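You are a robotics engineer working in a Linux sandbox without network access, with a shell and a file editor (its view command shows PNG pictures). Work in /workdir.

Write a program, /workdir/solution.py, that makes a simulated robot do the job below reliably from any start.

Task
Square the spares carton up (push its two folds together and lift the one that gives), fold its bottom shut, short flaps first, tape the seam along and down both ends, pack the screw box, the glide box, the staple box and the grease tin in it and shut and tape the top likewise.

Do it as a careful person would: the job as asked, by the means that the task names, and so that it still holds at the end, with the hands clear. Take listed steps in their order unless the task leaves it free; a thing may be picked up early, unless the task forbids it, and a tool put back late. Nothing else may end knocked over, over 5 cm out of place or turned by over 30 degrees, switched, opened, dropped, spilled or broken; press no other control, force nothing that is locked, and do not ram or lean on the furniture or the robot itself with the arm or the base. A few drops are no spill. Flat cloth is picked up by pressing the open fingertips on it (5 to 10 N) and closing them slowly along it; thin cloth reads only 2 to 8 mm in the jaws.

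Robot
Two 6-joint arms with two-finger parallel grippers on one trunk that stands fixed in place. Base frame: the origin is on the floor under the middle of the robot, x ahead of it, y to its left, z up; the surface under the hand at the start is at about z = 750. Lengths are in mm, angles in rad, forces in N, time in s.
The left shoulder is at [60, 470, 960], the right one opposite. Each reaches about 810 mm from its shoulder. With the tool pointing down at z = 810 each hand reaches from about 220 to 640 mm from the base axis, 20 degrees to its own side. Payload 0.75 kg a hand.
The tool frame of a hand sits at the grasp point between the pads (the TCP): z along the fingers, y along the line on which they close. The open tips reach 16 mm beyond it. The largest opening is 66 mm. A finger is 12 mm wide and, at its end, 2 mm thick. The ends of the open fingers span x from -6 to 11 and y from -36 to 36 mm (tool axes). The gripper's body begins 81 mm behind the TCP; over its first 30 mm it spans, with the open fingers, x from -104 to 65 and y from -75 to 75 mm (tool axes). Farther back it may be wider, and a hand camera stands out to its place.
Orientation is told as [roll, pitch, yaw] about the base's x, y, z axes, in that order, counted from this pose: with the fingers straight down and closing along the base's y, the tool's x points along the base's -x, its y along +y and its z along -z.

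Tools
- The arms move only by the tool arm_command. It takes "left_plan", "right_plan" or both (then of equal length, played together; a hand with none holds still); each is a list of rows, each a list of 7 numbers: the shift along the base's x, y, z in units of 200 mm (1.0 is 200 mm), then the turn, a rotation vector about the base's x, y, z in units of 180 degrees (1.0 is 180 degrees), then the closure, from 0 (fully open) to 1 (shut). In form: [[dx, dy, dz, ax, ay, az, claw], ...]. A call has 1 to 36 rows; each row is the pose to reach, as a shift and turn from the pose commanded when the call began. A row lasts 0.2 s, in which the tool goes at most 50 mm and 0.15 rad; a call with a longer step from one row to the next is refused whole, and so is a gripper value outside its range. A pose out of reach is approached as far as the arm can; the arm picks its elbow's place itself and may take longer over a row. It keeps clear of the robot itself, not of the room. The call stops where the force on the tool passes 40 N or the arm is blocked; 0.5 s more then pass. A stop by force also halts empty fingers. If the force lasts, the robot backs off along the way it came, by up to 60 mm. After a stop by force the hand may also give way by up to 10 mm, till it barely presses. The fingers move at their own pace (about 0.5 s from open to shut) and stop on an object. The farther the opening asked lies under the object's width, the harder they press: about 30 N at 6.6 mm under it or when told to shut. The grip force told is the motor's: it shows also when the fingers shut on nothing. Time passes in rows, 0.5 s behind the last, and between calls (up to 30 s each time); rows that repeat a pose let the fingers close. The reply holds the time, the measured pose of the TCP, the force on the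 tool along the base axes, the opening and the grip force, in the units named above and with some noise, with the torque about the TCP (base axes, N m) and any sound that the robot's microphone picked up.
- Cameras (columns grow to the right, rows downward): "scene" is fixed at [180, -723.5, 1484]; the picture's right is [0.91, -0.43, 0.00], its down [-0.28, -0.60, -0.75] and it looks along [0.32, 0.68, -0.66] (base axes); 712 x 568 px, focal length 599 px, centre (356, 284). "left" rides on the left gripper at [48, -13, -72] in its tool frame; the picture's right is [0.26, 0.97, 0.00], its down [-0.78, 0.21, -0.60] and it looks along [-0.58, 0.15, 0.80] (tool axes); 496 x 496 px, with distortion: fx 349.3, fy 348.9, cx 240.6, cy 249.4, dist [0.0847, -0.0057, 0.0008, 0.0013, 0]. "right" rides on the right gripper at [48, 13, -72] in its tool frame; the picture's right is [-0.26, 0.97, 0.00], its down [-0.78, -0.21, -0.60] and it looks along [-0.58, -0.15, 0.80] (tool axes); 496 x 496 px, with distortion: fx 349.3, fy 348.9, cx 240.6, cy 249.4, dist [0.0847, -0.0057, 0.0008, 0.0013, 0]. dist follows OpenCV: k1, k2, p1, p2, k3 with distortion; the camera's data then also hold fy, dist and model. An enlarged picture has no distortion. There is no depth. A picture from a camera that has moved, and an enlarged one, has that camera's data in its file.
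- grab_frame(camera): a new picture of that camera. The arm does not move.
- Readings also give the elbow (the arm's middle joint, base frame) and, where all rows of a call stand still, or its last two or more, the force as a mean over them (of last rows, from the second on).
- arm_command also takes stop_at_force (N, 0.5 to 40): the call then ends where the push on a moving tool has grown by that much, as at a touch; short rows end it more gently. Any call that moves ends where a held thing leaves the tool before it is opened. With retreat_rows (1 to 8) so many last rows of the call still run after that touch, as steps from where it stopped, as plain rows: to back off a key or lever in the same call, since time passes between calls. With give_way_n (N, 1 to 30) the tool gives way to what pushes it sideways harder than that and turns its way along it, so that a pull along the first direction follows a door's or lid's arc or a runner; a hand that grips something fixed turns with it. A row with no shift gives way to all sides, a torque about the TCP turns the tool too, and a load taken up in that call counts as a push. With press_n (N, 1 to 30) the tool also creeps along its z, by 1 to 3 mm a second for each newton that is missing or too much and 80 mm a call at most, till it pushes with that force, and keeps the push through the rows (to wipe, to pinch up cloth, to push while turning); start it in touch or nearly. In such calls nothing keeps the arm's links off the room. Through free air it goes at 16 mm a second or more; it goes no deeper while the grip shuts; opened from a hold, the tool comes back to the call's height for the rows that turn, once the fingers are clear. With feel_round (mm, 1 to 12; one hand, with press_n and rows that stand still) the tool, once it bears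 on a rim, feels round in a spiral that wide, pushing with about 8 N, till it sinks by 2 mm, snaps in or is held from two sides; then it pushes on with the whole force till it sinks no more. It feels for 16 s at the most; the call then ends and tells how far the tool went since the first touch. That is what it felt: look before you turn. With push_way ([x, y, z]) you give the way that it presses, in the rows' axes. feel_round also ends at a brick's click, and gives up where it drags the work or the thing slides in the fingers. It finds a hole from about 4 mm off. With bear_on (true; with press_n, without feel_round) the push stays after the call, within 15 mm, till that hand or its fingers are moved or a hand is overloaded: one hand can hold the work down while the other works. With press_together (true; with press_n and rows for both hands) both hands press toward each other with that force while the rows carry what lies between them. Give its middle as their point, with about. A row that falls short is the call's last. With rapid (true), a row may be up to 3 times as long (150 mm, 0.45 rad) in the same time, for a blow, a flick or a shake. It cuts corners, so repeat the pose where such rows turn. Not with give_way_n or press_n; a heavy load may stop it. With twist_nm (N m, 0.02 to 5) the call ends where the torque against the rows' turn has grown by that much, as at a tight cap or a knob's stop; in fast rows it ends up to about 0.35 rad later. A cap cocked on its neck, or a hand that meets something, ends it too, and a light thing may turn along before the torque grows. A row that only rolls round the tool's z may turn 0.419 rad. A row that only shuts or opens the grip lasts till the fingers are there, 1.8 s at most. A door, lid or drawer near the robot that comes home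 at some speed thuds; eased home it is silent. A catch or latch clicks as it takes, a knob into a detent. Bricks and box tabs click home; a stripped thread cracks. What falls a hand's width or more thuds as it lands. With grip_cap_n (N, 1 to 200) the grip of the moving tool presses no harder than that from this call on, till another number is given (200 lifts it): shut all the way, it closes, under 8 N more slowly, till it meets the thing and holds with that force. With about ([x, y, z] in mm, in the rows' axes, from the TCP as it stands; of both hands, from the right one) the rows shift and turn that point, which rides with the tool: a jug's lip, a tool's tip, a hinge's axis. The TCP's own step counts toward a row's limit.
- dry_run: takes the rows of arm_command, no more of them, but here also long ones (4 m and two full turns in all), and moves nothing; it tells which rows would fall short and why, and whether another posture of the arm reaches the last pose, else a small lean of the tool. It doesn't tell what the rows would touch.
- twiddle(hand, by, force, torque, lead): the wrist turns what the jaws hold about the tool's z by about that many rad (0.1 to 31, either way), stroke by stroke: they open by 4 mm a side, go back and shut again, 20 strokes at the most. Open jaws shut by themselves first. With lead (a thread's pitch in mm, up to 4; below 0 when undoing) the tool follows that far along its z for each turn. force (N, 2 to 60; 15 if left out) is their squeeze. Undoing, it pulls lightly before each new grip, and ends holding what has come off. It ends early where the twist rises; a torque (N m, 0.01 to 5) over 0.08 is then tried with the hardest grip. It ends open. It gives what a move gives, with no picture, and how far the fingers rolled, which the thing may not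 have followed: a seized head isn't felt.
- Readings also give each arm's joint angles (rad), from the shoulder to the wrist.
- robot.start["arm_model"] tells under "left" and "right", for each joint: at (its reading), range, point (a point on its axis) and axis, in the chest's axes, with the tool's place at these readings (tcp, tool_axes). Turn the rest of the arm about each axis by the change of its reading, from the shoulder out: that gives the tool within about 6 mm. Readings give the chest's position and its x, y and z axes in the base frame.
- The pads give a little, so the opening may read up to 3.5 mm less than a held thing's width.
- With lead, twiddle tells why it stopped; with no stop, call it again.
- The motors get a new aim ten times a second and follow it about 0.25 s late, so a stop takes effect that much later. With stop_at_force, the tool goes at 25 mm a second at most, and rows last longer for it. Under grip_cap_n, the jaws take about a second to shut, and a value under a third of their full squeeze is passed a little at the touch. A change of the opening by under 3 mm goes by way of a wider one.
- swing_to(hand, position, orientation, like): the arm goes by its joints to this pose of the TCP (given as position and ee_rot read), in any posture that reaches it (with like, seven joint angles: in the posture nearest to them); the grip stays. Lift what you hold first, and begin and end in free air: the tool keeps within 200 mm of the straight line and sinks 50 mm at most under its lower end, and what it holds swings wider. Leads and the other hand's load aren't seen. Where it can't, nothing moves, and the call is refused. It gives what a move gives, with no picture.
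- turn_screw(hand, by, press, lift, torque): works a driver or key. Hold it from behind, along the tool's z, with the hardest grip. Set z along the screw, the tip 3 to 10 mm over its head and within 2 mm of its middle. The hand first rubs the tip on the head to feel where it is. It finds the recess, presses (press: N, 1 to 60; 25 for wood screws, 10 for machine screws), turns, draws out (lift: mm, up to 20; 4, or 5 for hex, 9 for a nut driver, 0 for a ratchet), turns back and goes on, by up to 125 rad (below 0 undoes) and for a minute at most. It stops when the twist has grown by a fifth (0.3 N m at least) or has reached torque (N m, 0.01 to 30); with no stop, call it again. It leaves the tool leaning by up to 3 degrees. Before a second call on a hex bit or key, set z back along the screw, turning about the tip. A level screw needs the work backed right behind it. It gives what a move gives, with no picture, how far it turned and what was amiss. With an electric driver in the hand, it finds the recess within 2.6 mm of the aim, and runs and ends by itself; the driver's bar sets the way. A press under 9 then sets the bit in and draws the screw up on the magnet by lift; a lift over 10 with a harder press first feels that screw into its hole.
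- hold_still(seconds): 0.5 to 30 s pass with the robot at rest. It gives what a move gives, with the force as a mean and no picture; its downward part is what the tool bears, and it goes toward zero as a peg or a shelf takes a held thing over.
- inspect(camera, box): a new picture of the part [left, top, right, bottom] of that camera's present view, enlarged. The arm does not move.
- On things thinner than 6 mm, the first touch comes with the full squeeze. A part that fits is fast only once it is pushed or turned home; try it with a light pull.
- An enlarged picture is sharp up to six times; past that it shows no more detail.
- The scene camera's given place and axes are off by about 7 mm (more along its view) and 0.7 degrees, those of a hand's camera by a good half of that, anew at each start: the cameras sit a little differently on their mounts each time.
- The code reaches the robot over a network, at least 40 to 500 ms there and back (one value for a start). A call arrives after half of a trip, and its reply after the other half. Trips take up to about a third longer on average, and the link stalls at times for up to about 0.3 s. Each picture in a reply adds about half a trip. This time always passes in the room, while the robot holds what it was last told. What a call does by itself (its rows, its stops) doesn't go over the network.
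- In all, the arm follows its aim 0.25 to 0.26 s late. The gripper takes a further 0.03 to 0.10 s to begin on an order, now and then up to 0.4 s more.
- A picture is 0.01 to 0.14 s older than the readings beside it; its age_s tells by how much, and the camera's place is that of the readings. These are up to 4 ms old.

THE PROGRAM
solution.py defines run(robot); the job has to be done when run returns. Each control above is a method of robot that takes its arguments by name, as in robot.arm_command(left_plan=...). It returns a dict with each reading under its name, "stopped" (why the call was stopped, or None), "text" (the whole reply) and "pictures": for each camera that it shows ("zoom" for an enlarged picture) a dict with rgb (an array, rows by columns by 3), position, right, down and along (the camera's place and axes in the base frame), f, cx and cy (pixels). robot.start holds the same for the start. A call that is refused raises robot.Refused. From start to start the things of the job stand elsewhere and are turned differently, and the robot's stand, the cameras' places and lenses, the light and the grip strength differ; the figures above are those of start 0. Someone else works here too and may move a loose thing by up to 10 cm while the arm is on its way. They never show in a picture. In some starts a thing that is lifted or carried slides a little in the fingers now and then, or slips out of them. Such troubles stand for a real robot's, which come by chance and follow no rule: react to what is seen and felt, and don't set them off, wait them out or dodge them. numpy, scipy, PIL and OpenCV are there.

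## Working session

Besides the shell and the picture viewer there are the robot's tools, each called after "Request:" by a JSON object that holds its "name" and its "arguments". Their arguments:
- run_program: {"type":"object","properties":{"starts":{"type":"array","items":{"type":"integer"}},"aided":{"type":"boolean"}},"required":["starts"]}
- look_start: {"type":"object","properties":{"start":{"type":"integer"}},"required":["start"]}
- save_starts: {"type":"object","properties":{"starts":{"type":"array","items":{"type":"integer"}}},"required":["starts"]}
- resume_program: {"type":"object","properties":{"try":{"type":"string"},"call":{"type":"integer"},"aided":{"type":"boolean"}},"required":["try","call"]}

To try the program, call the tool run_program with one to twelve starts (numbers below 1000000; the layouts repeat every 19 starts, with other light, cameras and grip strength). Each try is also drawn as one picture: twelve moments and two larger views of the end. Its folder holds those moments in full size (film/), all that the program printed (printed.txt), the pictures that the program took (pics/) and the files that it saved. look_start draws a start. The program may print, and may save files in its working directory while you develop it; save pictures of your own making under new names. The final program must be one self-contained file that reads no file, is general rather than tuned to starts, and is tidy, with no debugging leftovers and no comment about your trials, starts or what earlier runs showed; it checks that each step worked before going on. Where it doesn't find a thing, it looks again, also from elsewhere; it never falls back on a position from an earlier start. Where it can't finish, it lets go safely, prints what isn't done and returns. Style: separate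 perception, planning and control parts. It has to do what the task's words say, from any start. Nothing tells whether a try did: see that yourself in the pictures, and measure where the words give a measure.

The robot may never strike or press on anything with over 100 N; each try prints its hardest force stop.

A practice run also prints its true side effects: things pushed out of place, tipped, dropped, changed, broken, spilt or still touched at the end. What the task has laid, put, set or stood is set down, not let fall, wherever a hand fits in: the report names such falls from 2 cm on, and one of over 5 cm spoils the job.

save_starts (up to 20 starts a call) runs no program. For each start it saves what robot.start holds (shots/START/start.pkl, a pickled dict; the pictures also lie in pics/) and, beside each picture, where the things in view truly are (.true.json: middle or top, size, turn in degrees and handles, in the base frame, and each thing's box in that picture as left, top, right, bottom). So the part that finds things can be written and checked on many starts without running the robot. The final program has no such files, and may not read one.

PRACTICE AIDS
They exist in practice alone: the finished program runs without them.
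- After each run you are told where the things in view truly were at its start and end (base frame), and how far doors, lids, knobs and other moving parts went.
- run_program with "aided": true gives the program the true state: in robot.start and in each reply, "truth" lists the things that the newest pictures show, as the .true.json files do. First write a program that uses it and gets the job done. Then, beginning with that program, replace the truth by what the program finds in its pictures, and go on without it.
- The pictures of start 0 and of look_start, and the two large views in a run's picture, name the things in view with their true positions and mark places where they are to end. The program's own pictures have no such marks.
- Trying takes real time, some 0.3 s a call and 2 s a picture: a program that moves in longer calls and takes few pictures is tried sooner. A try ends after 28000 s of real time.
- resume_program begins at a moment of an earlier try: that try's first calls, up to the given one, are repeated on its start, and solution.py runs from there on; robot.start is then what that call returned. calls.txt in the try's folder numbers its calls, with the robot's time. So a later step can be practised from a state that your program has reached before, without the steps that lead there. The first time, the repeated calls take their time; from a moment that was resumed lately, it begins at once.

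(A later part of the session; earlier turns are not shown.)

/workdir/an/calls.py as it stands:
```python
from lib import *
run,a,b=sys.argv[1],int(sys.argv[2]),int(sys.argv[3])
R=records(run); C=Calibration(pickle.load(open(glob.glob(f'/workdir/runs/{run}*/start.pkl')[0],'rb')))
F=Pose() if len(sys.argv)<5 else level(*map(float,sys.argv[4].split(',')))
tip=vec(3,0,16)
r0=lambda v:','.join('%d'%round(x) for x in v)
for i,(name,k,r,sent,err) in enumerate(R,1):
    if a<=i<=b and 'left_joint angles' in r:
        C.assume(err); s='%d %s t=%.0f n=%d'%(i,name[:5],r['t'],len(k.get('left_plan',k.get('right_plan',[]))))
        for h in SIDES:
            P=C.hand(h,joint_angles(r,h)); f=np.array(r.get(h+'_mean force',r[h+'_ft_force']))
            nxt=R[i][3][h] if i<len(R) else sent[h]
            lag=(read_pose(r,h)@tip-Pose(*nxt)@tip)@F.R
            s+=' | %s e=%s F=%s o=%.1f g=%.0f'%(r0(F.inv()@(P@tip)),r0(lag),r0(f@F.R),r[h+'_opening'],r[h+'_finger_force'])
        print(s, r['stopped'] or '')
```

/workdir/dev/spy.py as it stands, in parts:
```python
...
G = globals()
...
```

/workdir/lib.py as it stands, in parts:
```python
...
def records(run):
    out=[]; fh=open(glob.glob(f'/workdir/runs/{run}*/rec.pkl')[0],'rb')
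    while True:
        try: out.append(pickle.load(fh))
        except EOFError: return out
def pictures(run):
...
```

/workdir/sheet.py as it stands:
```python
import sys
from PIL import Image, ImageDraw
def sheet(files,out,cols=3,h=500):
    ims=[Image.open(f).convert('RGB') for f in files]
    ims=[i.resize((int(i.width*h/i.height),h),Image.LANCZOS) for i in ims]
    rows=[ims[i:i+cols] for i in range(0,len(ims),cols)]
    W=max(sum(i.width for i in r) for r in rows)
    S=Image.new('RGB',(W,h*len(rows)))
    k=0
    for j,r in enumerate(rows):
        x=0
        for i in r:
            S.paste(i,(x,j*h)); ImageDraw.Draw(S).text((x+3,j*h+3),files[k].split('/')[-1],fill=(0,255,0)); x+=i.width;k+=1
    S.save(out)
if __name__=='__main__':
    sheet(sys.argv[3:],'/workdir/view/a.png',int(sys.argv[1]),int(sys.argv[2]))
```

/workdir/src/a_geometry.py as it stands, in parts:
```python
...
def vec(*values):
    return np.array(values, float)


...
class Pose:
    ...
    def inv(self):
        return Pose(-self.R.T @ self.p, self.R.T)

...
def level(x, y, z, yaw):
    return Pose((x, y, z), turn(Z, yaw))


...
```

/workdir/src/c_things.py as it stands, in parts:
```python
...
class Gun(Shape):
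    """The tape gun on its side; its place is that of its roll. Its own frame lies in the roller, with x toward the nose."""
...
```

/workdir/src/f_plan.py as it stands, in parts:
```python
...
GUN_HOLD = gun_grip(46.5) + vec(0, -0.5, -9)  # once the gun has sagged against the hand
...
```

View /workdir/view/a.png

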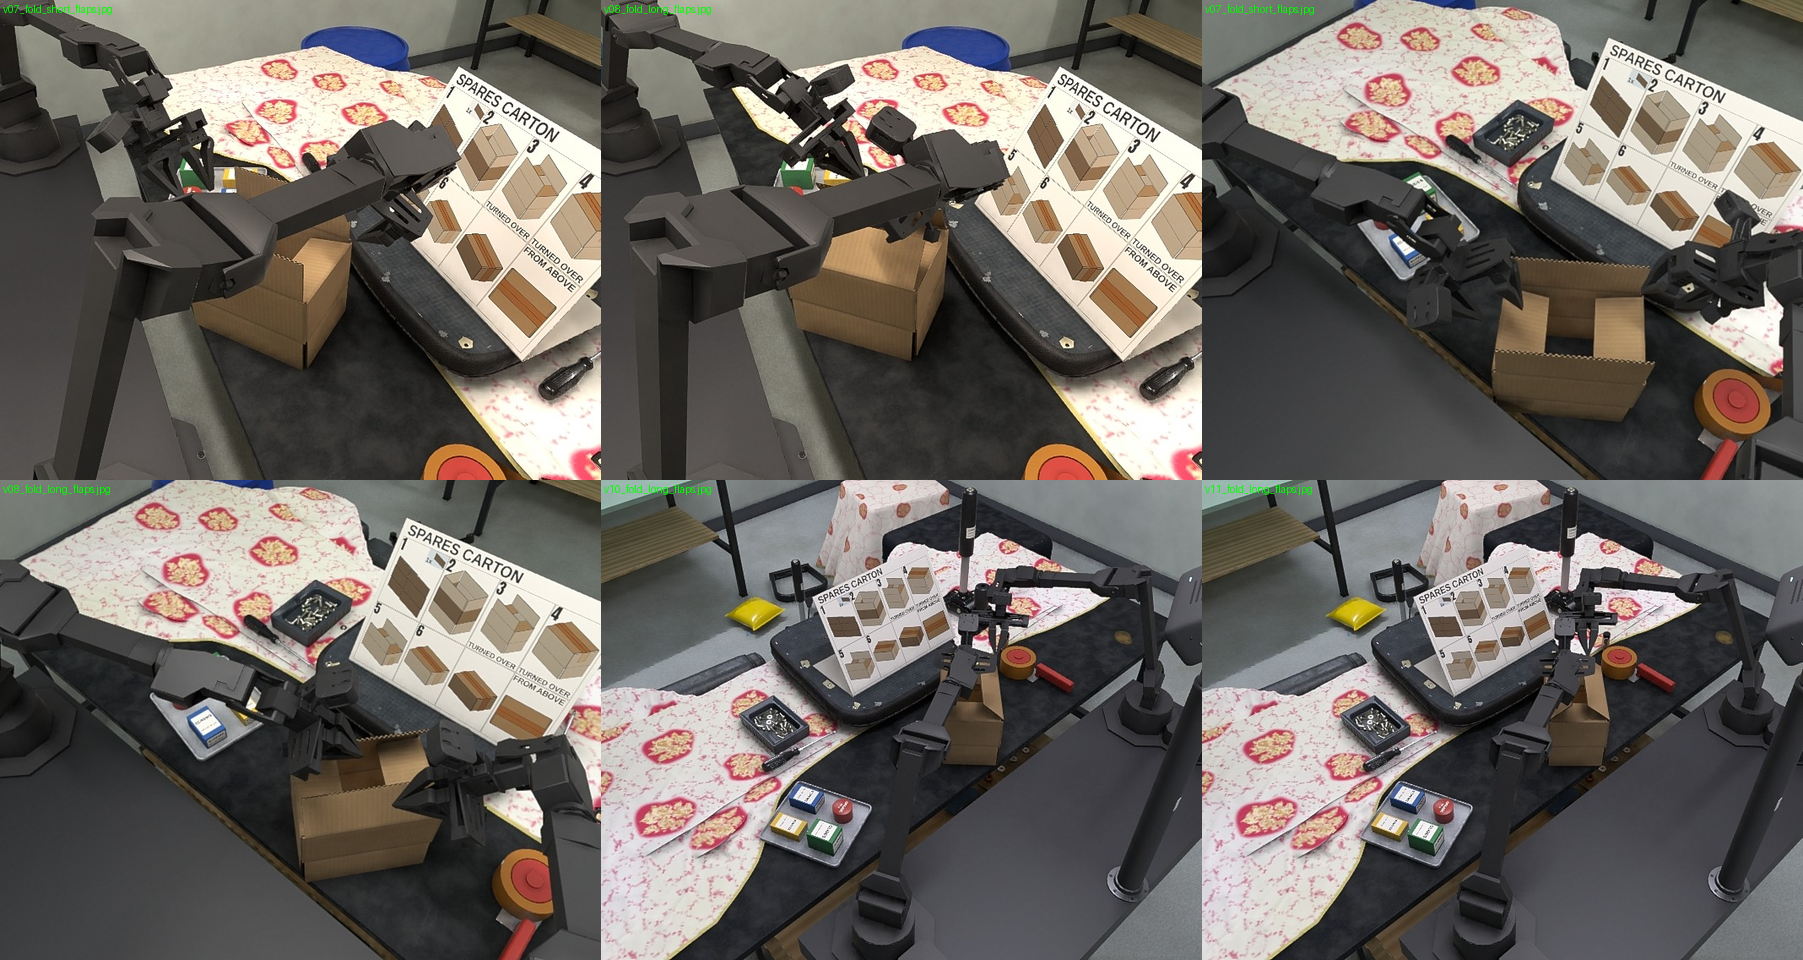

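```bash
cd /workdir && cat > /tmp/q.py <<'E'
from lib import *
R=records('076_start0')
for i in (101,102,103,121,122,140,141,142):
    n,k,r,_,_=R[i-1]; print(i,n,{a:(np.array(b)[[0,-1]].tolist(),len(b)) if 'plan' in a else b for a,b in k.items() if a!='right_plan'}, r['left_opening'], r['left_finger_force'], r['right_opening'], r['right_finger_force'], r['stopped'])
E
./py /tmp/q.py; cat res.py; grep -n "left the tool" runs/0[4-7]*/log.txt | grep -v 076 | cut -c1-200 | head
```

```text
101 arm_command {'left_plan': ([[-0.011594683588606927, 0.021106951622285663, -0.0941389299266325, 0.009061679077376207, 0.005949157190695642, 0.00039818979282953647, 0.0], [-0.020211748780121754, 0.03301759012213743, -0.31807928874502184, 0.022048733577859546, 0.017652719155081188, 0.002024683387883726, 0.0]], 5)} 65.8 0.2 66.3 0.0 None
102 arm_command {'left_plan': ([[-0.0069862576666736235, -0.023609521230254202, 0.08738435231051937, -0.008286279163902519, -0.004594219160989246, -0.0020838516171134158, 0.0], [-0.03334141691471956, -0.04775799585756964, 0.17420390952864068, -0.015089812621322479, -0.008580324831435206, -0.006240031064931827, 0.0]], 3)} 65.8 0.4 66.3 0.0 None
103 arm_command {'left_plan': ([[-1.1368683772161603e-15, 1.6342482922482305e-15, -2.7853275241795927e-14, 2.5731739345418785e-15, 1.2748222796932738e-15, -1.1277398838358967e-16, 0.69], [-1.1368683772161603e-15, 1.6342482922482305e-15, -2.7853275241795927e-14, 2.5731739345418785e-15, 1.2748222796932738e-15, -1.1277398838358967e-16, 0.69]], 3)} 24.4 2.8 19.5 2.4 stopped in row 2 (left hand): the held thing left the tool; the commanded pose is now the measured one
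121 arm_command {'left_plan': ([[-0.011126829636401965, 0.004010403012181385, 0.06640872699655745, -0.002506424711154366, -0.0018013608917688026, -0.0012178101283053233, 0.0], [-0.011126829636401965, 0.004010403012181385, 0.06640872699655745, -0.002506424711154366, -0.0018013608917688026, -0.0012178101283053233, 0.0]], 1)} 66.0 0.0 66.3 0.4 None
122 arm_command {'left_plan': ([[-5.684341886080802e-16, 8.526512829121202e-16, -1.4779288903810084e-14, 1.1299188493511363e-15, 5.39723626549879e-16, -6.012002047607514e-17, 0.69], [-5.684341886080802e-16, 8.526512829121202e-16, -1.4779288903810084e-14, 1.1299188493511363e-15, 5.39723626549879e-16, -6.012002047607514e-17, 0.69]], 3)} 21.1 1.9 24.0 1.8 stopped in row 3 (right hand): the held thing left the tool; the commanded pose is now the measured one
140 arm_command {'left_plan': ([[-0.018329933880198154, 0.005555522278873681, 0.012056070091619518, 0.0032009301525912385, 0.0003873684569423901, -0.0012503002821994044, 0.0], [-0.018329933880198154, 0.005555522278873681, 0.012056070091619518, 0.0032009301525912385, 0.0003873684569423901, -0.0012503002821994044, 0.0]], 1)} 66.1 0.1 65.7 0.1 None
141 arm_command {'left_plan': ([[-1.7053025658242404e-15, 3.3395508580724707e-15, -2.899014361901209e-14, 2.5578345187468865e-15, 1.3031939660871802e-15, -2.1418914925284416e-17, 0.69], [-1.7053025658242404e-15, 3.3395508580724707e-15, -2.899014361901209e-14, 2.5578345187468865e-15, 1.3031939660871802e-15, -2.1418914925284416e-17, 0.69]], 3)} 20.4 1.9 21.0 2.8 None
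142 arm_command {'left_plan': ([[-8.526512829121202e-16, 1.9184653865522706e-15, -2.842170943040401e-14, 2.3568280474626317e-15, 1.176589554058544e-15, -1.767287770965469e-17, 0.0], [-8.526512829121202e-16, 1.9184653865522706e-15, -2.842170943040401e-14, 2.3568280474626317e-15, 1.176589554058544e-15, -1.767287770965469e-17, 0.0]], 3)} 66.1 0.1 66.1 0.0 None
# res.py run call : writes /tmp/r.py which resumes the job at that saved state
import sys,pickle,zlib,base64,glob
d=glob.glob(f'/workdir/runs/{sys.argv[1]}*')[0]; c=int(sys.argv[2])
enc=lambda b: repr(base64.b85encode(zlib.compress(b)))
st=pickle.load(open(d+'/start.pkl','rb')); st['pictures']={k:{a:b for a,b in v.items() if a!='rgb'} for k,v in st['pictures'].items()}
open('/tmp/r.py','w').write(f"START = {enc(pickle.dumps(st))}\ndef main(job): resume(job, {enc(open(f'{d}/state_{c}.pkl','rb').read())}, {c})\n")
print(d, pickle.load(open(f'{d}/state_{c}.pkl','rb'))['step'])
runs/057_start3/log.txt:28:      ! stopped stopped in row 4 (right hand): the held thing left the tool; the commanded pose is now the
runs/057_start6/log.txt:28:      ! stopped stopped in row 6 (left hand): the held thing left the tool; the commanded pose is now the 
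runs/068_start3/log.txt:30:      ! stopped stopped in row 5 (left hand): the held thing left the tool; the commanded pose is now the 
runs/072_start3/log.txt:21:      ! stopped 252.7 stopped in row 4 (right hand): the held thing left the tool; the commanded pose is now the measured one
runs/074_start3/log.txt:38:      ! stopped 390.1 stopped in row 9 (right hand): the held thing left the tool; the commanded pose is now the measured one
runs/074_start3/log.txt:39:   TROUBLE Slip('stopped in row 9 (right hand): the held thing left the tool; the commanded pose is now the measured one') t=390 c=164 @ move:1110 < go:1118 < take_gun:1364 
runs/074_start3/log.txt:115:      ! stopped 936.6 stopped in row 7 (left hand): the held thing left the tool; the commanded pose is now the measured one
runs/074_start3/log.txt:116:   TROUBLE Slip('stopped in row 7 (left hand): the held thing left the tool; the commanded pose is now the measured one') t=937 c=419 @ move:1110 < travel:1132 < leave_on_s
runs/074_start3/log.txt:131:      ! stopped 1047.0 stopped in row 4 (left hand): the held thing left the tool; the commanded pose is now the measured one
runs/074_start3/log.txt:132:   TROUBLE Slip('stopped in row 4 (left hand): the held thing left the tool; the commanded pose is now the measured one') t=1047 c=485 @ move:1110 < go:1118 < take_item:141
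```

```bash
cd /workdir && cat > an/truth.py <<'E'
from lib import *
run,a,b=sys.argv[1],int(sys.argv[2]),int(sys.argv[3]); F=level(*map(float,sys.argv[4].split(',')))
r0=lambda v:','.join('%d'%round(x) for x in v)
for i,(name,k,r,sent,err) in enumerate(records(run),1):
    if a<=i<=b and r.get('truth') and r.get('pictures'):
        print(i,list(r['pictures']),' '.join('%s%s(%s)'%(''.join(w[0] for w in t['name'].split()[2:]),'%.0f'%t['now'] if 'now' in t else '',r0(F.inv()@vec(*t['centre']))) for t in r['truth'] if t['name'].startswith('spares carton') and 'centre' in t))
E
./py an/truth.py 076_start13 234 294 387,-142,874,-42; ./py an/calls.py 076_start13 236 262 387,-142,874,-42;  rm -f view/a.png; python3 sheet.py 3 520 runs/076_start13/v1[5-9]* runs/076_start13/v2[0-3]*
```

```text
235 ['left'] (-1,-76,0) lbf94(-74,0,41) bbf48(0,49,73) lw90(-113,1,0) fbf50(0,-47,72) bw90(1,76,-1) rbf92(74,0,42) ltf1(-111,1,-83) rw90(112,0,0) btf9(1,71,-87)
242 ['scene'] (-1,-76,0) lbf94(-74,1,41) fbf90(-1,-38,48) bbf90(1,40,47) lw90(-113,1,0) bw90(1,77,-1) rbf92(74,0,42) rw90(112,0,0) ltf1(-111,1,-83) btf9(1,71,-87)
244 ['scene'] (-1,-76,0) lbf94(-74,1,41) fbf90(-1,-38,48) bbf90(1,40,47) lw90(-112,2,0) bw90(1,77,-1) rbf92(74,0,42) rw90(112,0,0) ltf1(-111,1,-83) btf9(1,71,-87)
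246 ['scene'] (-1,-76,0) lbf94(-74,1,41) fbf90(-1,-38,48) bbf90(1,40,47) lw90(-112,2,-1) bw90(1,77,-1) rbf92(74,0,42) rw90(112,0,0) ltf1(-111,1,-83) btf10(1,71,-87)
248 ['scene'] (-1,-76,0) lbf94(-74,1,41) fbf90(-1,-38,48) bbf90(1,40,47) lw90(-112,2,-1) bw90(1,77,-1) rbf93(74,0,42) rw90(112,0,-1) ltf1(-111,1,-83) btf10(1,71,-87)
250 ['scene'] (-1,-76,0) lbf94(-74,2,41) fbf90(-1,-37,48) bbf90(1,40,47) lw90(-112,2,-1) bw90(1,77,-1) rbf93(74,0,42) rw90(112,0,-1) ltf1(-111,1,-83) btf10(1,71,-87)
252 ['scene'] (0,-76,0) lbf94(-74,2,41) fbf90(-1,-37,47) bbf90(1,40,47) lw90(-112,2,-1) bw90(1,78,-1) rbf93(73,1,42) rw90(111,1,-1) ltf1(-111,1,-83) btf10(1,71,-87)
254 ['scene'] (-1,-75,0) lbf94(-74,2,41) fbf90(-1,-37,47) bbf90(0,40,47) lw90(-112,2,-1) bw90(1,79,-1) rbf94(73,1,41) rw90(111,1,-1) ltf1(-111,2,-83) btf10(1,71,-87)
261 ['scene'] (-2,-64,-1) lbf94(-74,15,40) bbf91(1,53,44) bw90(1,90,-4) lw90(-112,16,-2) fbf90(-1,-24,46) rbf94(73,13,39) btf19(0,76,-88) ltf1(-112,14,-85) rw90(112,12,-2) ftf-6(-2,-69,-87)
263 ['scene'] (-2,-64,-1) lbf94(-74,15,40) bbf91(1,53,44) bw90(1,90,-4) lw90(-112,16,-2) fbf90(-1,-24,46) rbf94(73,13,39) btf19(0,76,-88) ltf1(-112,14,-85) rw90(112,12,-2) ftf-6(-2,-69,-87)
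265 ['scene'] (-3,-64,0) lbf94(-74,15,40) bbf91(1,53,45) bw90(1,90,-4) lw90(-112,16,-2) fbf90(-2,-25,47) rbf94(73,13,39) btf19(1,75,-88) ltf1(-112,14,-85) rw90(111,11,-2)
267 ['scene'] (-3,-64,0) lbf94(-74,15,40) bbf91(1,53,45) bw90(1,90,-4) lw90(-112,16,-2) fbf90(-2,-25,47) rbf94(73,13,40) btf19(1,75,-88) ltf1(-112,14,-85) rw90(111,11,-2)
269 ['scene'] (-3,-64,0) lbf94(-74,15,40) bbf91(1,53,45) bw90(1,90,-4) lw90(-112,16,-2) fbf90(-2,-25,47) rbf94(74,12,39) btf19(1,75,-88) ltf1(-112,14,-85) rw90(111,11,-2)
271 ['scene'] (-3,-64,0) lbf94(-74,15,40) bbf91(1,53,45) bw90(1,90,-4) lw90(-112,16,-2) fbf90(-2,-25,47) rbf94(74,12,40) btf19(1,75,-88) ltf1(-112,14,-85) rw90(111,11,-2)
273 ['scene'] (-3,-64,0) lbf94(-74,15,40) bbf91(1,53,45) bw90(1,90,-4) lw90(-112,16,-2) fbf90(-2,-25,47) rbf94(74,12,39) btf19(1,75,-88) ltf1(-112,14,-85) rw90(111,11,-2)
275 ['scene'] (-3,-64,0) lbf94(-74,15,40) bbf91(1,53,45) bw90(1,90,-4) lw90(-112,16,-2) fbf90(-2,-25,47) rbf94(74,12,39) btf19(1,75,-88) ltf1(-112,14,-85) rw90(111,11,-2)
277 ['scene'] (-2,-64,0) lbf94(-74,15,40) bbf91(1,53,44) bw90(1,90,-4) lw90(-112,16,-2) fbf90(-1,-24,47) rbf94(74,12,39) btf19(1,75,-88) ltf1(-112,14,-85) rw90(112,10,-2)
278 ['scene'] (-3,-64,0) lbf94(-74,15,40) bbf91(1,53,45) bw90(1,90,-4) lw90(-112,16,-2) fbf90(-2,-25,47) rbf94(74,12,39) btf19(1,75,-88) ltf1(-112,14,-85) rw90(112,10,-2)
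290 ['scene'] (-4,-85,0) lbf94(-76,-5,42) bbf90(-1,31,47) rw90(109,-11,0) lw90(-114,-5,0) rtf-5(113,-12,-83) bw90(0,69,-1) rbf94(71,-10,41) fbf90(-4,-47,48) ftf-0(-5,-85,-86)
293 ['left'] (-4,-85,0) lbf94(-76,-5,42) fbf90(-4,-47,48) lw90(-114,-5,0) bbf90(-1,31,47) bw90(0,69,-1) rw90(109,-11,0) ltf1(-113,-5,-83) ftf-0(-5,-85,-86) rtf-5(113,-12,-83) btf8(0,63,-86)
294 ['right'] (-4,-85,0) lbf94(-76,-5,42) fbf90(-4,-47,48) lw90(-114,-5,0) bbf90(-1,31,47) rbf94(71,-10,41) bw90(0,69,-1) rw90(109,-11,0) ltf1(-113,-5,-83) ftf-0(-5,-85,-86) rtf-5(113,-12,-83)
236 arm_c t=533 n=14 | -170,63,229 e=0,-1,-7 F=-13,4,-8 o=65.9 g=0 | 288,10,194 e=5,1,-33 F=19,16,-1 o=21.7 g=21 
237 arm_c t=536 n=11 | -30,-1,128 e=-3,0,-8 F=-2,0,3 o=65.9 g=0 | 288,10,196 e=5,0,-32 F=16,14,0 o=21.7 g=21 
238 arm_c t=537 n=2 | -31,-2,103 e=-2,0,-8 F=4,-3,4 o=65.9 g=0 | 287,9,196 e=5,0,-32 F=15,13,0 o=21.7 g=21 
239 arm_c t=539 n=3 | -27,-2,78 e=-2,0,3 F=2,-2,8 o=66.0 g=0 | 288,10,196 e=5,0,-31 F=14,11,-1 o=21.7 g=22 
240 arm_c t=541 n=6 | -27,0,54 e=10,-1,30 F=9,-4,20 o=64.7 g=0 | 287,10,198 e=5,0,-31 F=13,12,0 o=21.7 g=21 
241 arm_c t=543 n=6 | -27,0,54 e=10,-1,30 F=8,-4,20 o=64.7 g=0 | 254,8,167 e=5,-2,-30 F=14,13,-2 o=21.7 g=21 
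243 arm_c t=545 n=3 | -27,0,55 e=10,-1,30 F=8,-3,19 o=64.7 g=0 | 235,16,164 e=3,0,-29 F=14,13,-3 o=21.7 g=21 
245 arm_c t=547 n=5 | -27,0,55 e=9,-1,30 F=6,-2,19 o=64.7 g=0 | 223,18,163 e=28,-12,-16 F=-3,-9,-7 o=23.8 g=23 
247 arm_c t=550 n=8 | -27,0,55 e=9,-1,30 F=5,-2,18 o=64.7 g=0 | 206,28,218 e=2,3,-32 F=1,2,-9 o=23.1 g=23 
249 arm_c t=554 n=14 | -27,0,55 e=9,0,30 F=5,-2,18 o=64.8 g=0 | 104,10,250 e=3,3,-22 F=5,12,2 o=21.9 g=22 
251 arm_c t=557 n=4 | -27,1,55 e=9,0,29 F=4,-2,20 o=64.8 g=0 | 84,12,253 e=5,2,-8 F=4,10,8 o=21.8 g=22 
253 arm_c t=560 n=7 | -27,1,54 e=9,0,29 F=2,-2,18 o=64.8 g=0 | 28,15,252 e=4,2,-8 F=2,9,6 o=21.8 g=21 
255 arm_c t=562 n=5 | -27,2,92 e=-1,1,-35 F=3,-2,-6 o=65.6 g=0 | 27,15,253 e=4,2,-8 F=1,8,5 o=21.8 g=22 
256 arm_c t=566 n=14 | -63,55,131 e=1,-1,-25 F=16,-2,-1 o=39.8 g=0 | 27,14,252 e=4,2,-8 F=2,7,4 o=21.8 g=21 
257 arm_c t=567 n=2 | -65,53,105 e=-2,-2,-5 F=2,0,4 o=39.8 g=0 | 27,14,253 e=4,2,-8 F=2,6,5 o=21.8 g=21 
258 arm_c t=568 n=3 | -63,55,71 e=-3,-2,-5 F=2,-1,4 o=39.8 g=0 | 27,14,253 e=4,1,-8 F=1,6,4 o=21.8 g=21 
259 arm_c t=570 n=6 | -63,59,53 e=8,-3,29 F=0,0,18 o=39.8 g=0 | 25,14,251 e=2,1,-9 F=1,5,2 o=21.8 g=21 
260 arm_c t=574 n=15 | -63,60,53 e=8,-3,28 F=0,-1,21 o=39.8 g=0 | -88,22,251 e=3,1,-7 F=3,-8,-4 o=21.7 g=21 
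262 arm_c t=576 n=2 | -63,59,52 e=8,-3,28 F=-1,0,22 o=39.8 g=0 | -99,18,251 e=1,0,-11 F=2,-5,-6 o=21.7 g=21 
```

View /workdir/view/a.png

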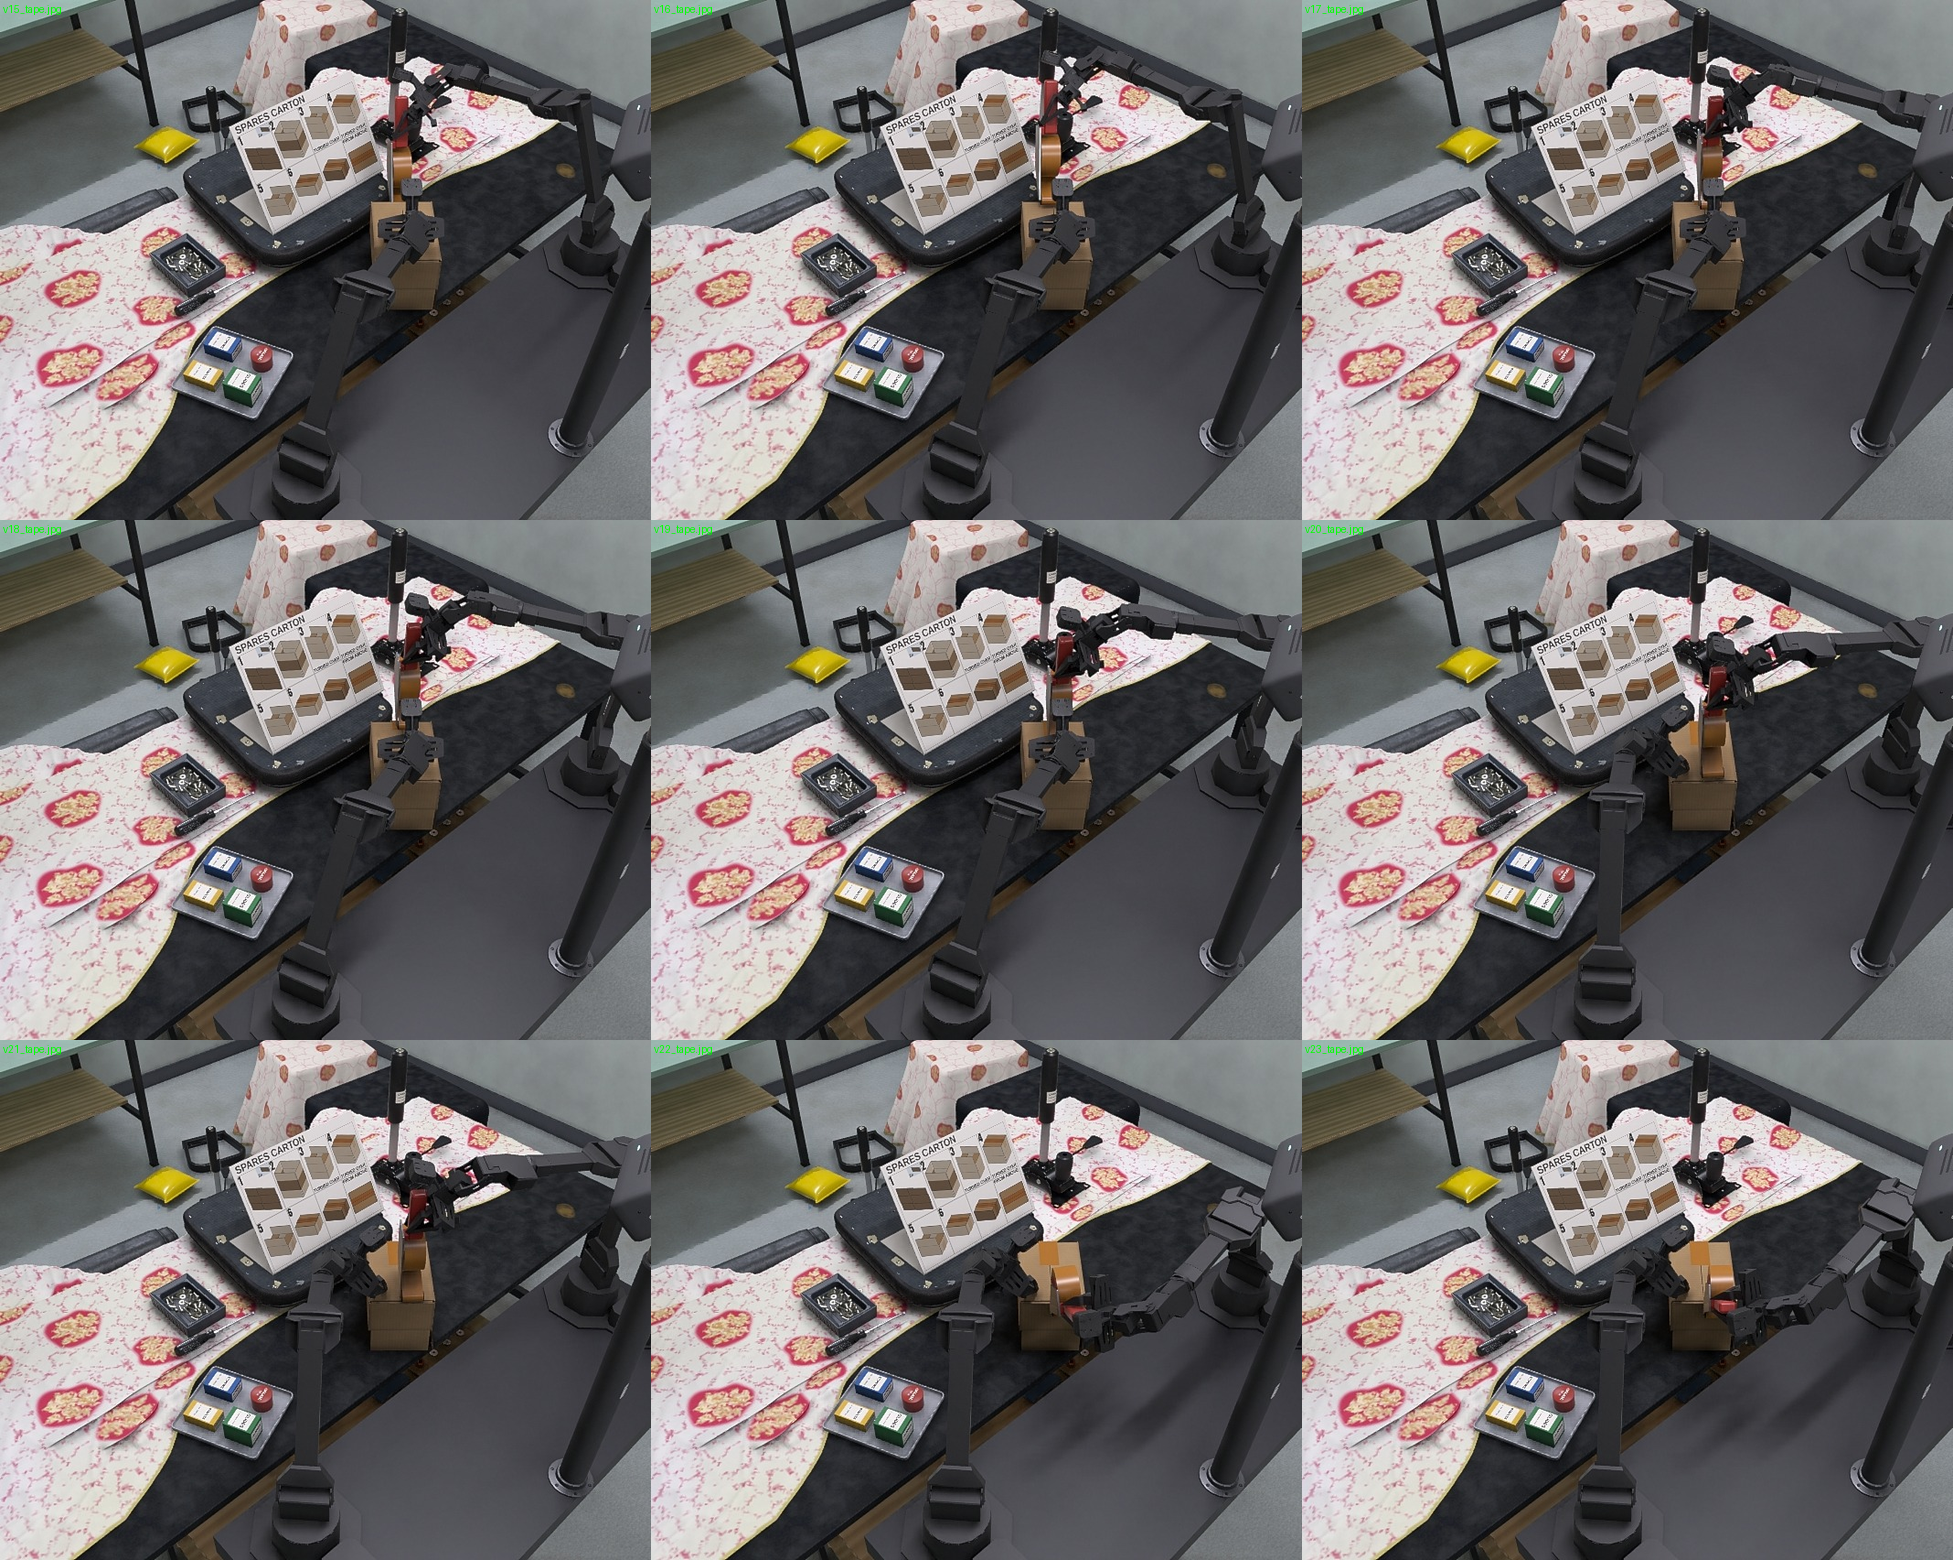

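```bash
cd /workdir && cat > /tmp/q.py <<'E'
from lib import *
P=pictures('076_start13'); C=P[0].cal
cam=C.camera['right']; G=GUN_HOLD.inv()
p=[x for x in P if x.side=='right'][0]
for n,pt in dict(roller=(0,0,0),roll=Gun.ROLL,handle_front=(-165,33,0),tail=(-296,33,0),rolltop=(-105,60,25),rollfar=(-60,60,25)).items():
    t=G@vec(*pt); q=cam.inv()@t; print(n,t,q,q[:2]/q[2]*349+245)
E
./py /tmp/q.py; ls runs/06[0-9]*/ | head -50; sed -n 1,40p an/lay.py
```

```text
roller [147.1   32.5  136.13] [ -11.27 -203.57  106.01] [ 207.89 -425.19]
roll [ 74.48 -27.5   59.6 ] [-49.69 -88.99  94.78] [ 62.02 -82.66]
handle_front [33.52 -0.5  16.44] [-12.55 -37.35  79.83] [190.12  81.7 ]
tail [-56.65  -0.5  -78.58] [11.76 89.02 55.33] [319.16 806.49]
rolltop [ 92.96 -27.5   42.75] [-54.2  -93.33  70.57] [ -23.04 -216.54]
rollfar [123.93 -27.5   75.39] [ -62.55 -136.74   78.99] [ -31.38 -359.17]
runs/060_start3/:
calls.txt
film
film.png
log.txt
pics
printed.txt
rec.pkl
solution.py
start.pkl
v01_look.jpg
v02_view.jpg
v03_gun.jpg
v04_look.jpg
v05_tape.jpg
v06_tape.jpg
v07_tape.jpg
v08_tape.jpg
v09_tape.jpg
v10_tape.jpg
v11_tape.jpg
v12_tape.jpg
v13_tape.jpg
v14_tape.jpg
v15_tape.jpg
v16_tape.jpg
v17_tape.jpg
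v18_end.jpg
v19_end.jpg

runs/061_start3/:
calls.txt
film
film.png
log.txt
pics
printed.txt
rec.pkl
solution.py
start.pkl
v01_look.jpg
v02_gun.jpg
v03_look.jpg
v04_tape.jpg
v05_tape.jpg
v06_tape.jpg
v07_tape.jpg
v08_tape.jpg
v09_tape.jpg
v10_tape.jpg
exec(open('/workdir/lib.py').read())
LAY=[]
for n in range(19):
    T={}
    for f in glob.glob(f'shots/{n}/pics/*.true.json'):
        j=json.load(open(f)); j=j if isinstance(j,list) else j.get('things',j)
        T.update({t['name'].replace('spares carton ',''):t for t in j})
    if 'spares carton' not in T: T['spares carton']=dict(centre=[445,-66,752],yaw=-93)
    LAY.append(T)
SIZE={'screw box':(75,50,35),'glide box':(70,52,55),'staple box':(80,45,28),'grease tin':(52,52,40)}
HANDPTS=np.array([(x,y,z) for x in (-33,0,38) for y in np.linspace(-75,75,9) for z in (-78,-103)]+[(65,y,z) for y in (-25,0,25) for z in (-72,-95)]+[(-108,y,z) for y in (-25,25) for z in (-100,-143)]+[(x,y,z) for x in (-35,35) for y in (-35,35) for z in (-140,-200,-240)])
def item_clear(T,P,extra=()):
    pts=P@np.vstack([HANDPTS,*extra]); best=999
    for n,s in SIZE.items():
        t=T[n]; q=level(*t['centre'],t['yaw']).inv()@pts; d=np.abs(q)-np.array(t['size'])/2
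        best=min(best,(np.linalg.norm(np.maximum(d,0),axis=1)+np.minimum(d.max(1),0)).min())
    return best
if __name__=='__main__' and len(sys.argv)>1:
  print(LAY[0]['glide box'],LAY[0]['picking tray'])
  for n,T in enumerate(LAY):
    c=T['spares carton']; C=level(*c['centre'][:2],750,c['yaw']); u,v=C.R[:,0],C.R[:,1]; out=[]
    for t in (30,25,20):
        P=tool_with(vec(3,-2,16),C@vec(-118,0,0),turn(v,-t)@aim(-Z,-u)); out.append('%4.0f %4.0f |'%(item_clear(T,P),stretch('left',P)))
    g=T.get('red tape gun'); s=T.get('screw'); l=T.get('carton leaflet')
    print(n,c['centre'][:2],c['yaw'],*out,'lw',(C.inv()@T['left wall']['centre']).round() if 'left wall' in T else '', 'gun',g and (g['centre'],g['yaw']),'tray',T['picking tray']['centre'][:2],T['picking tray']['yaw'],'leaf',l and l['centre'][:2])
```

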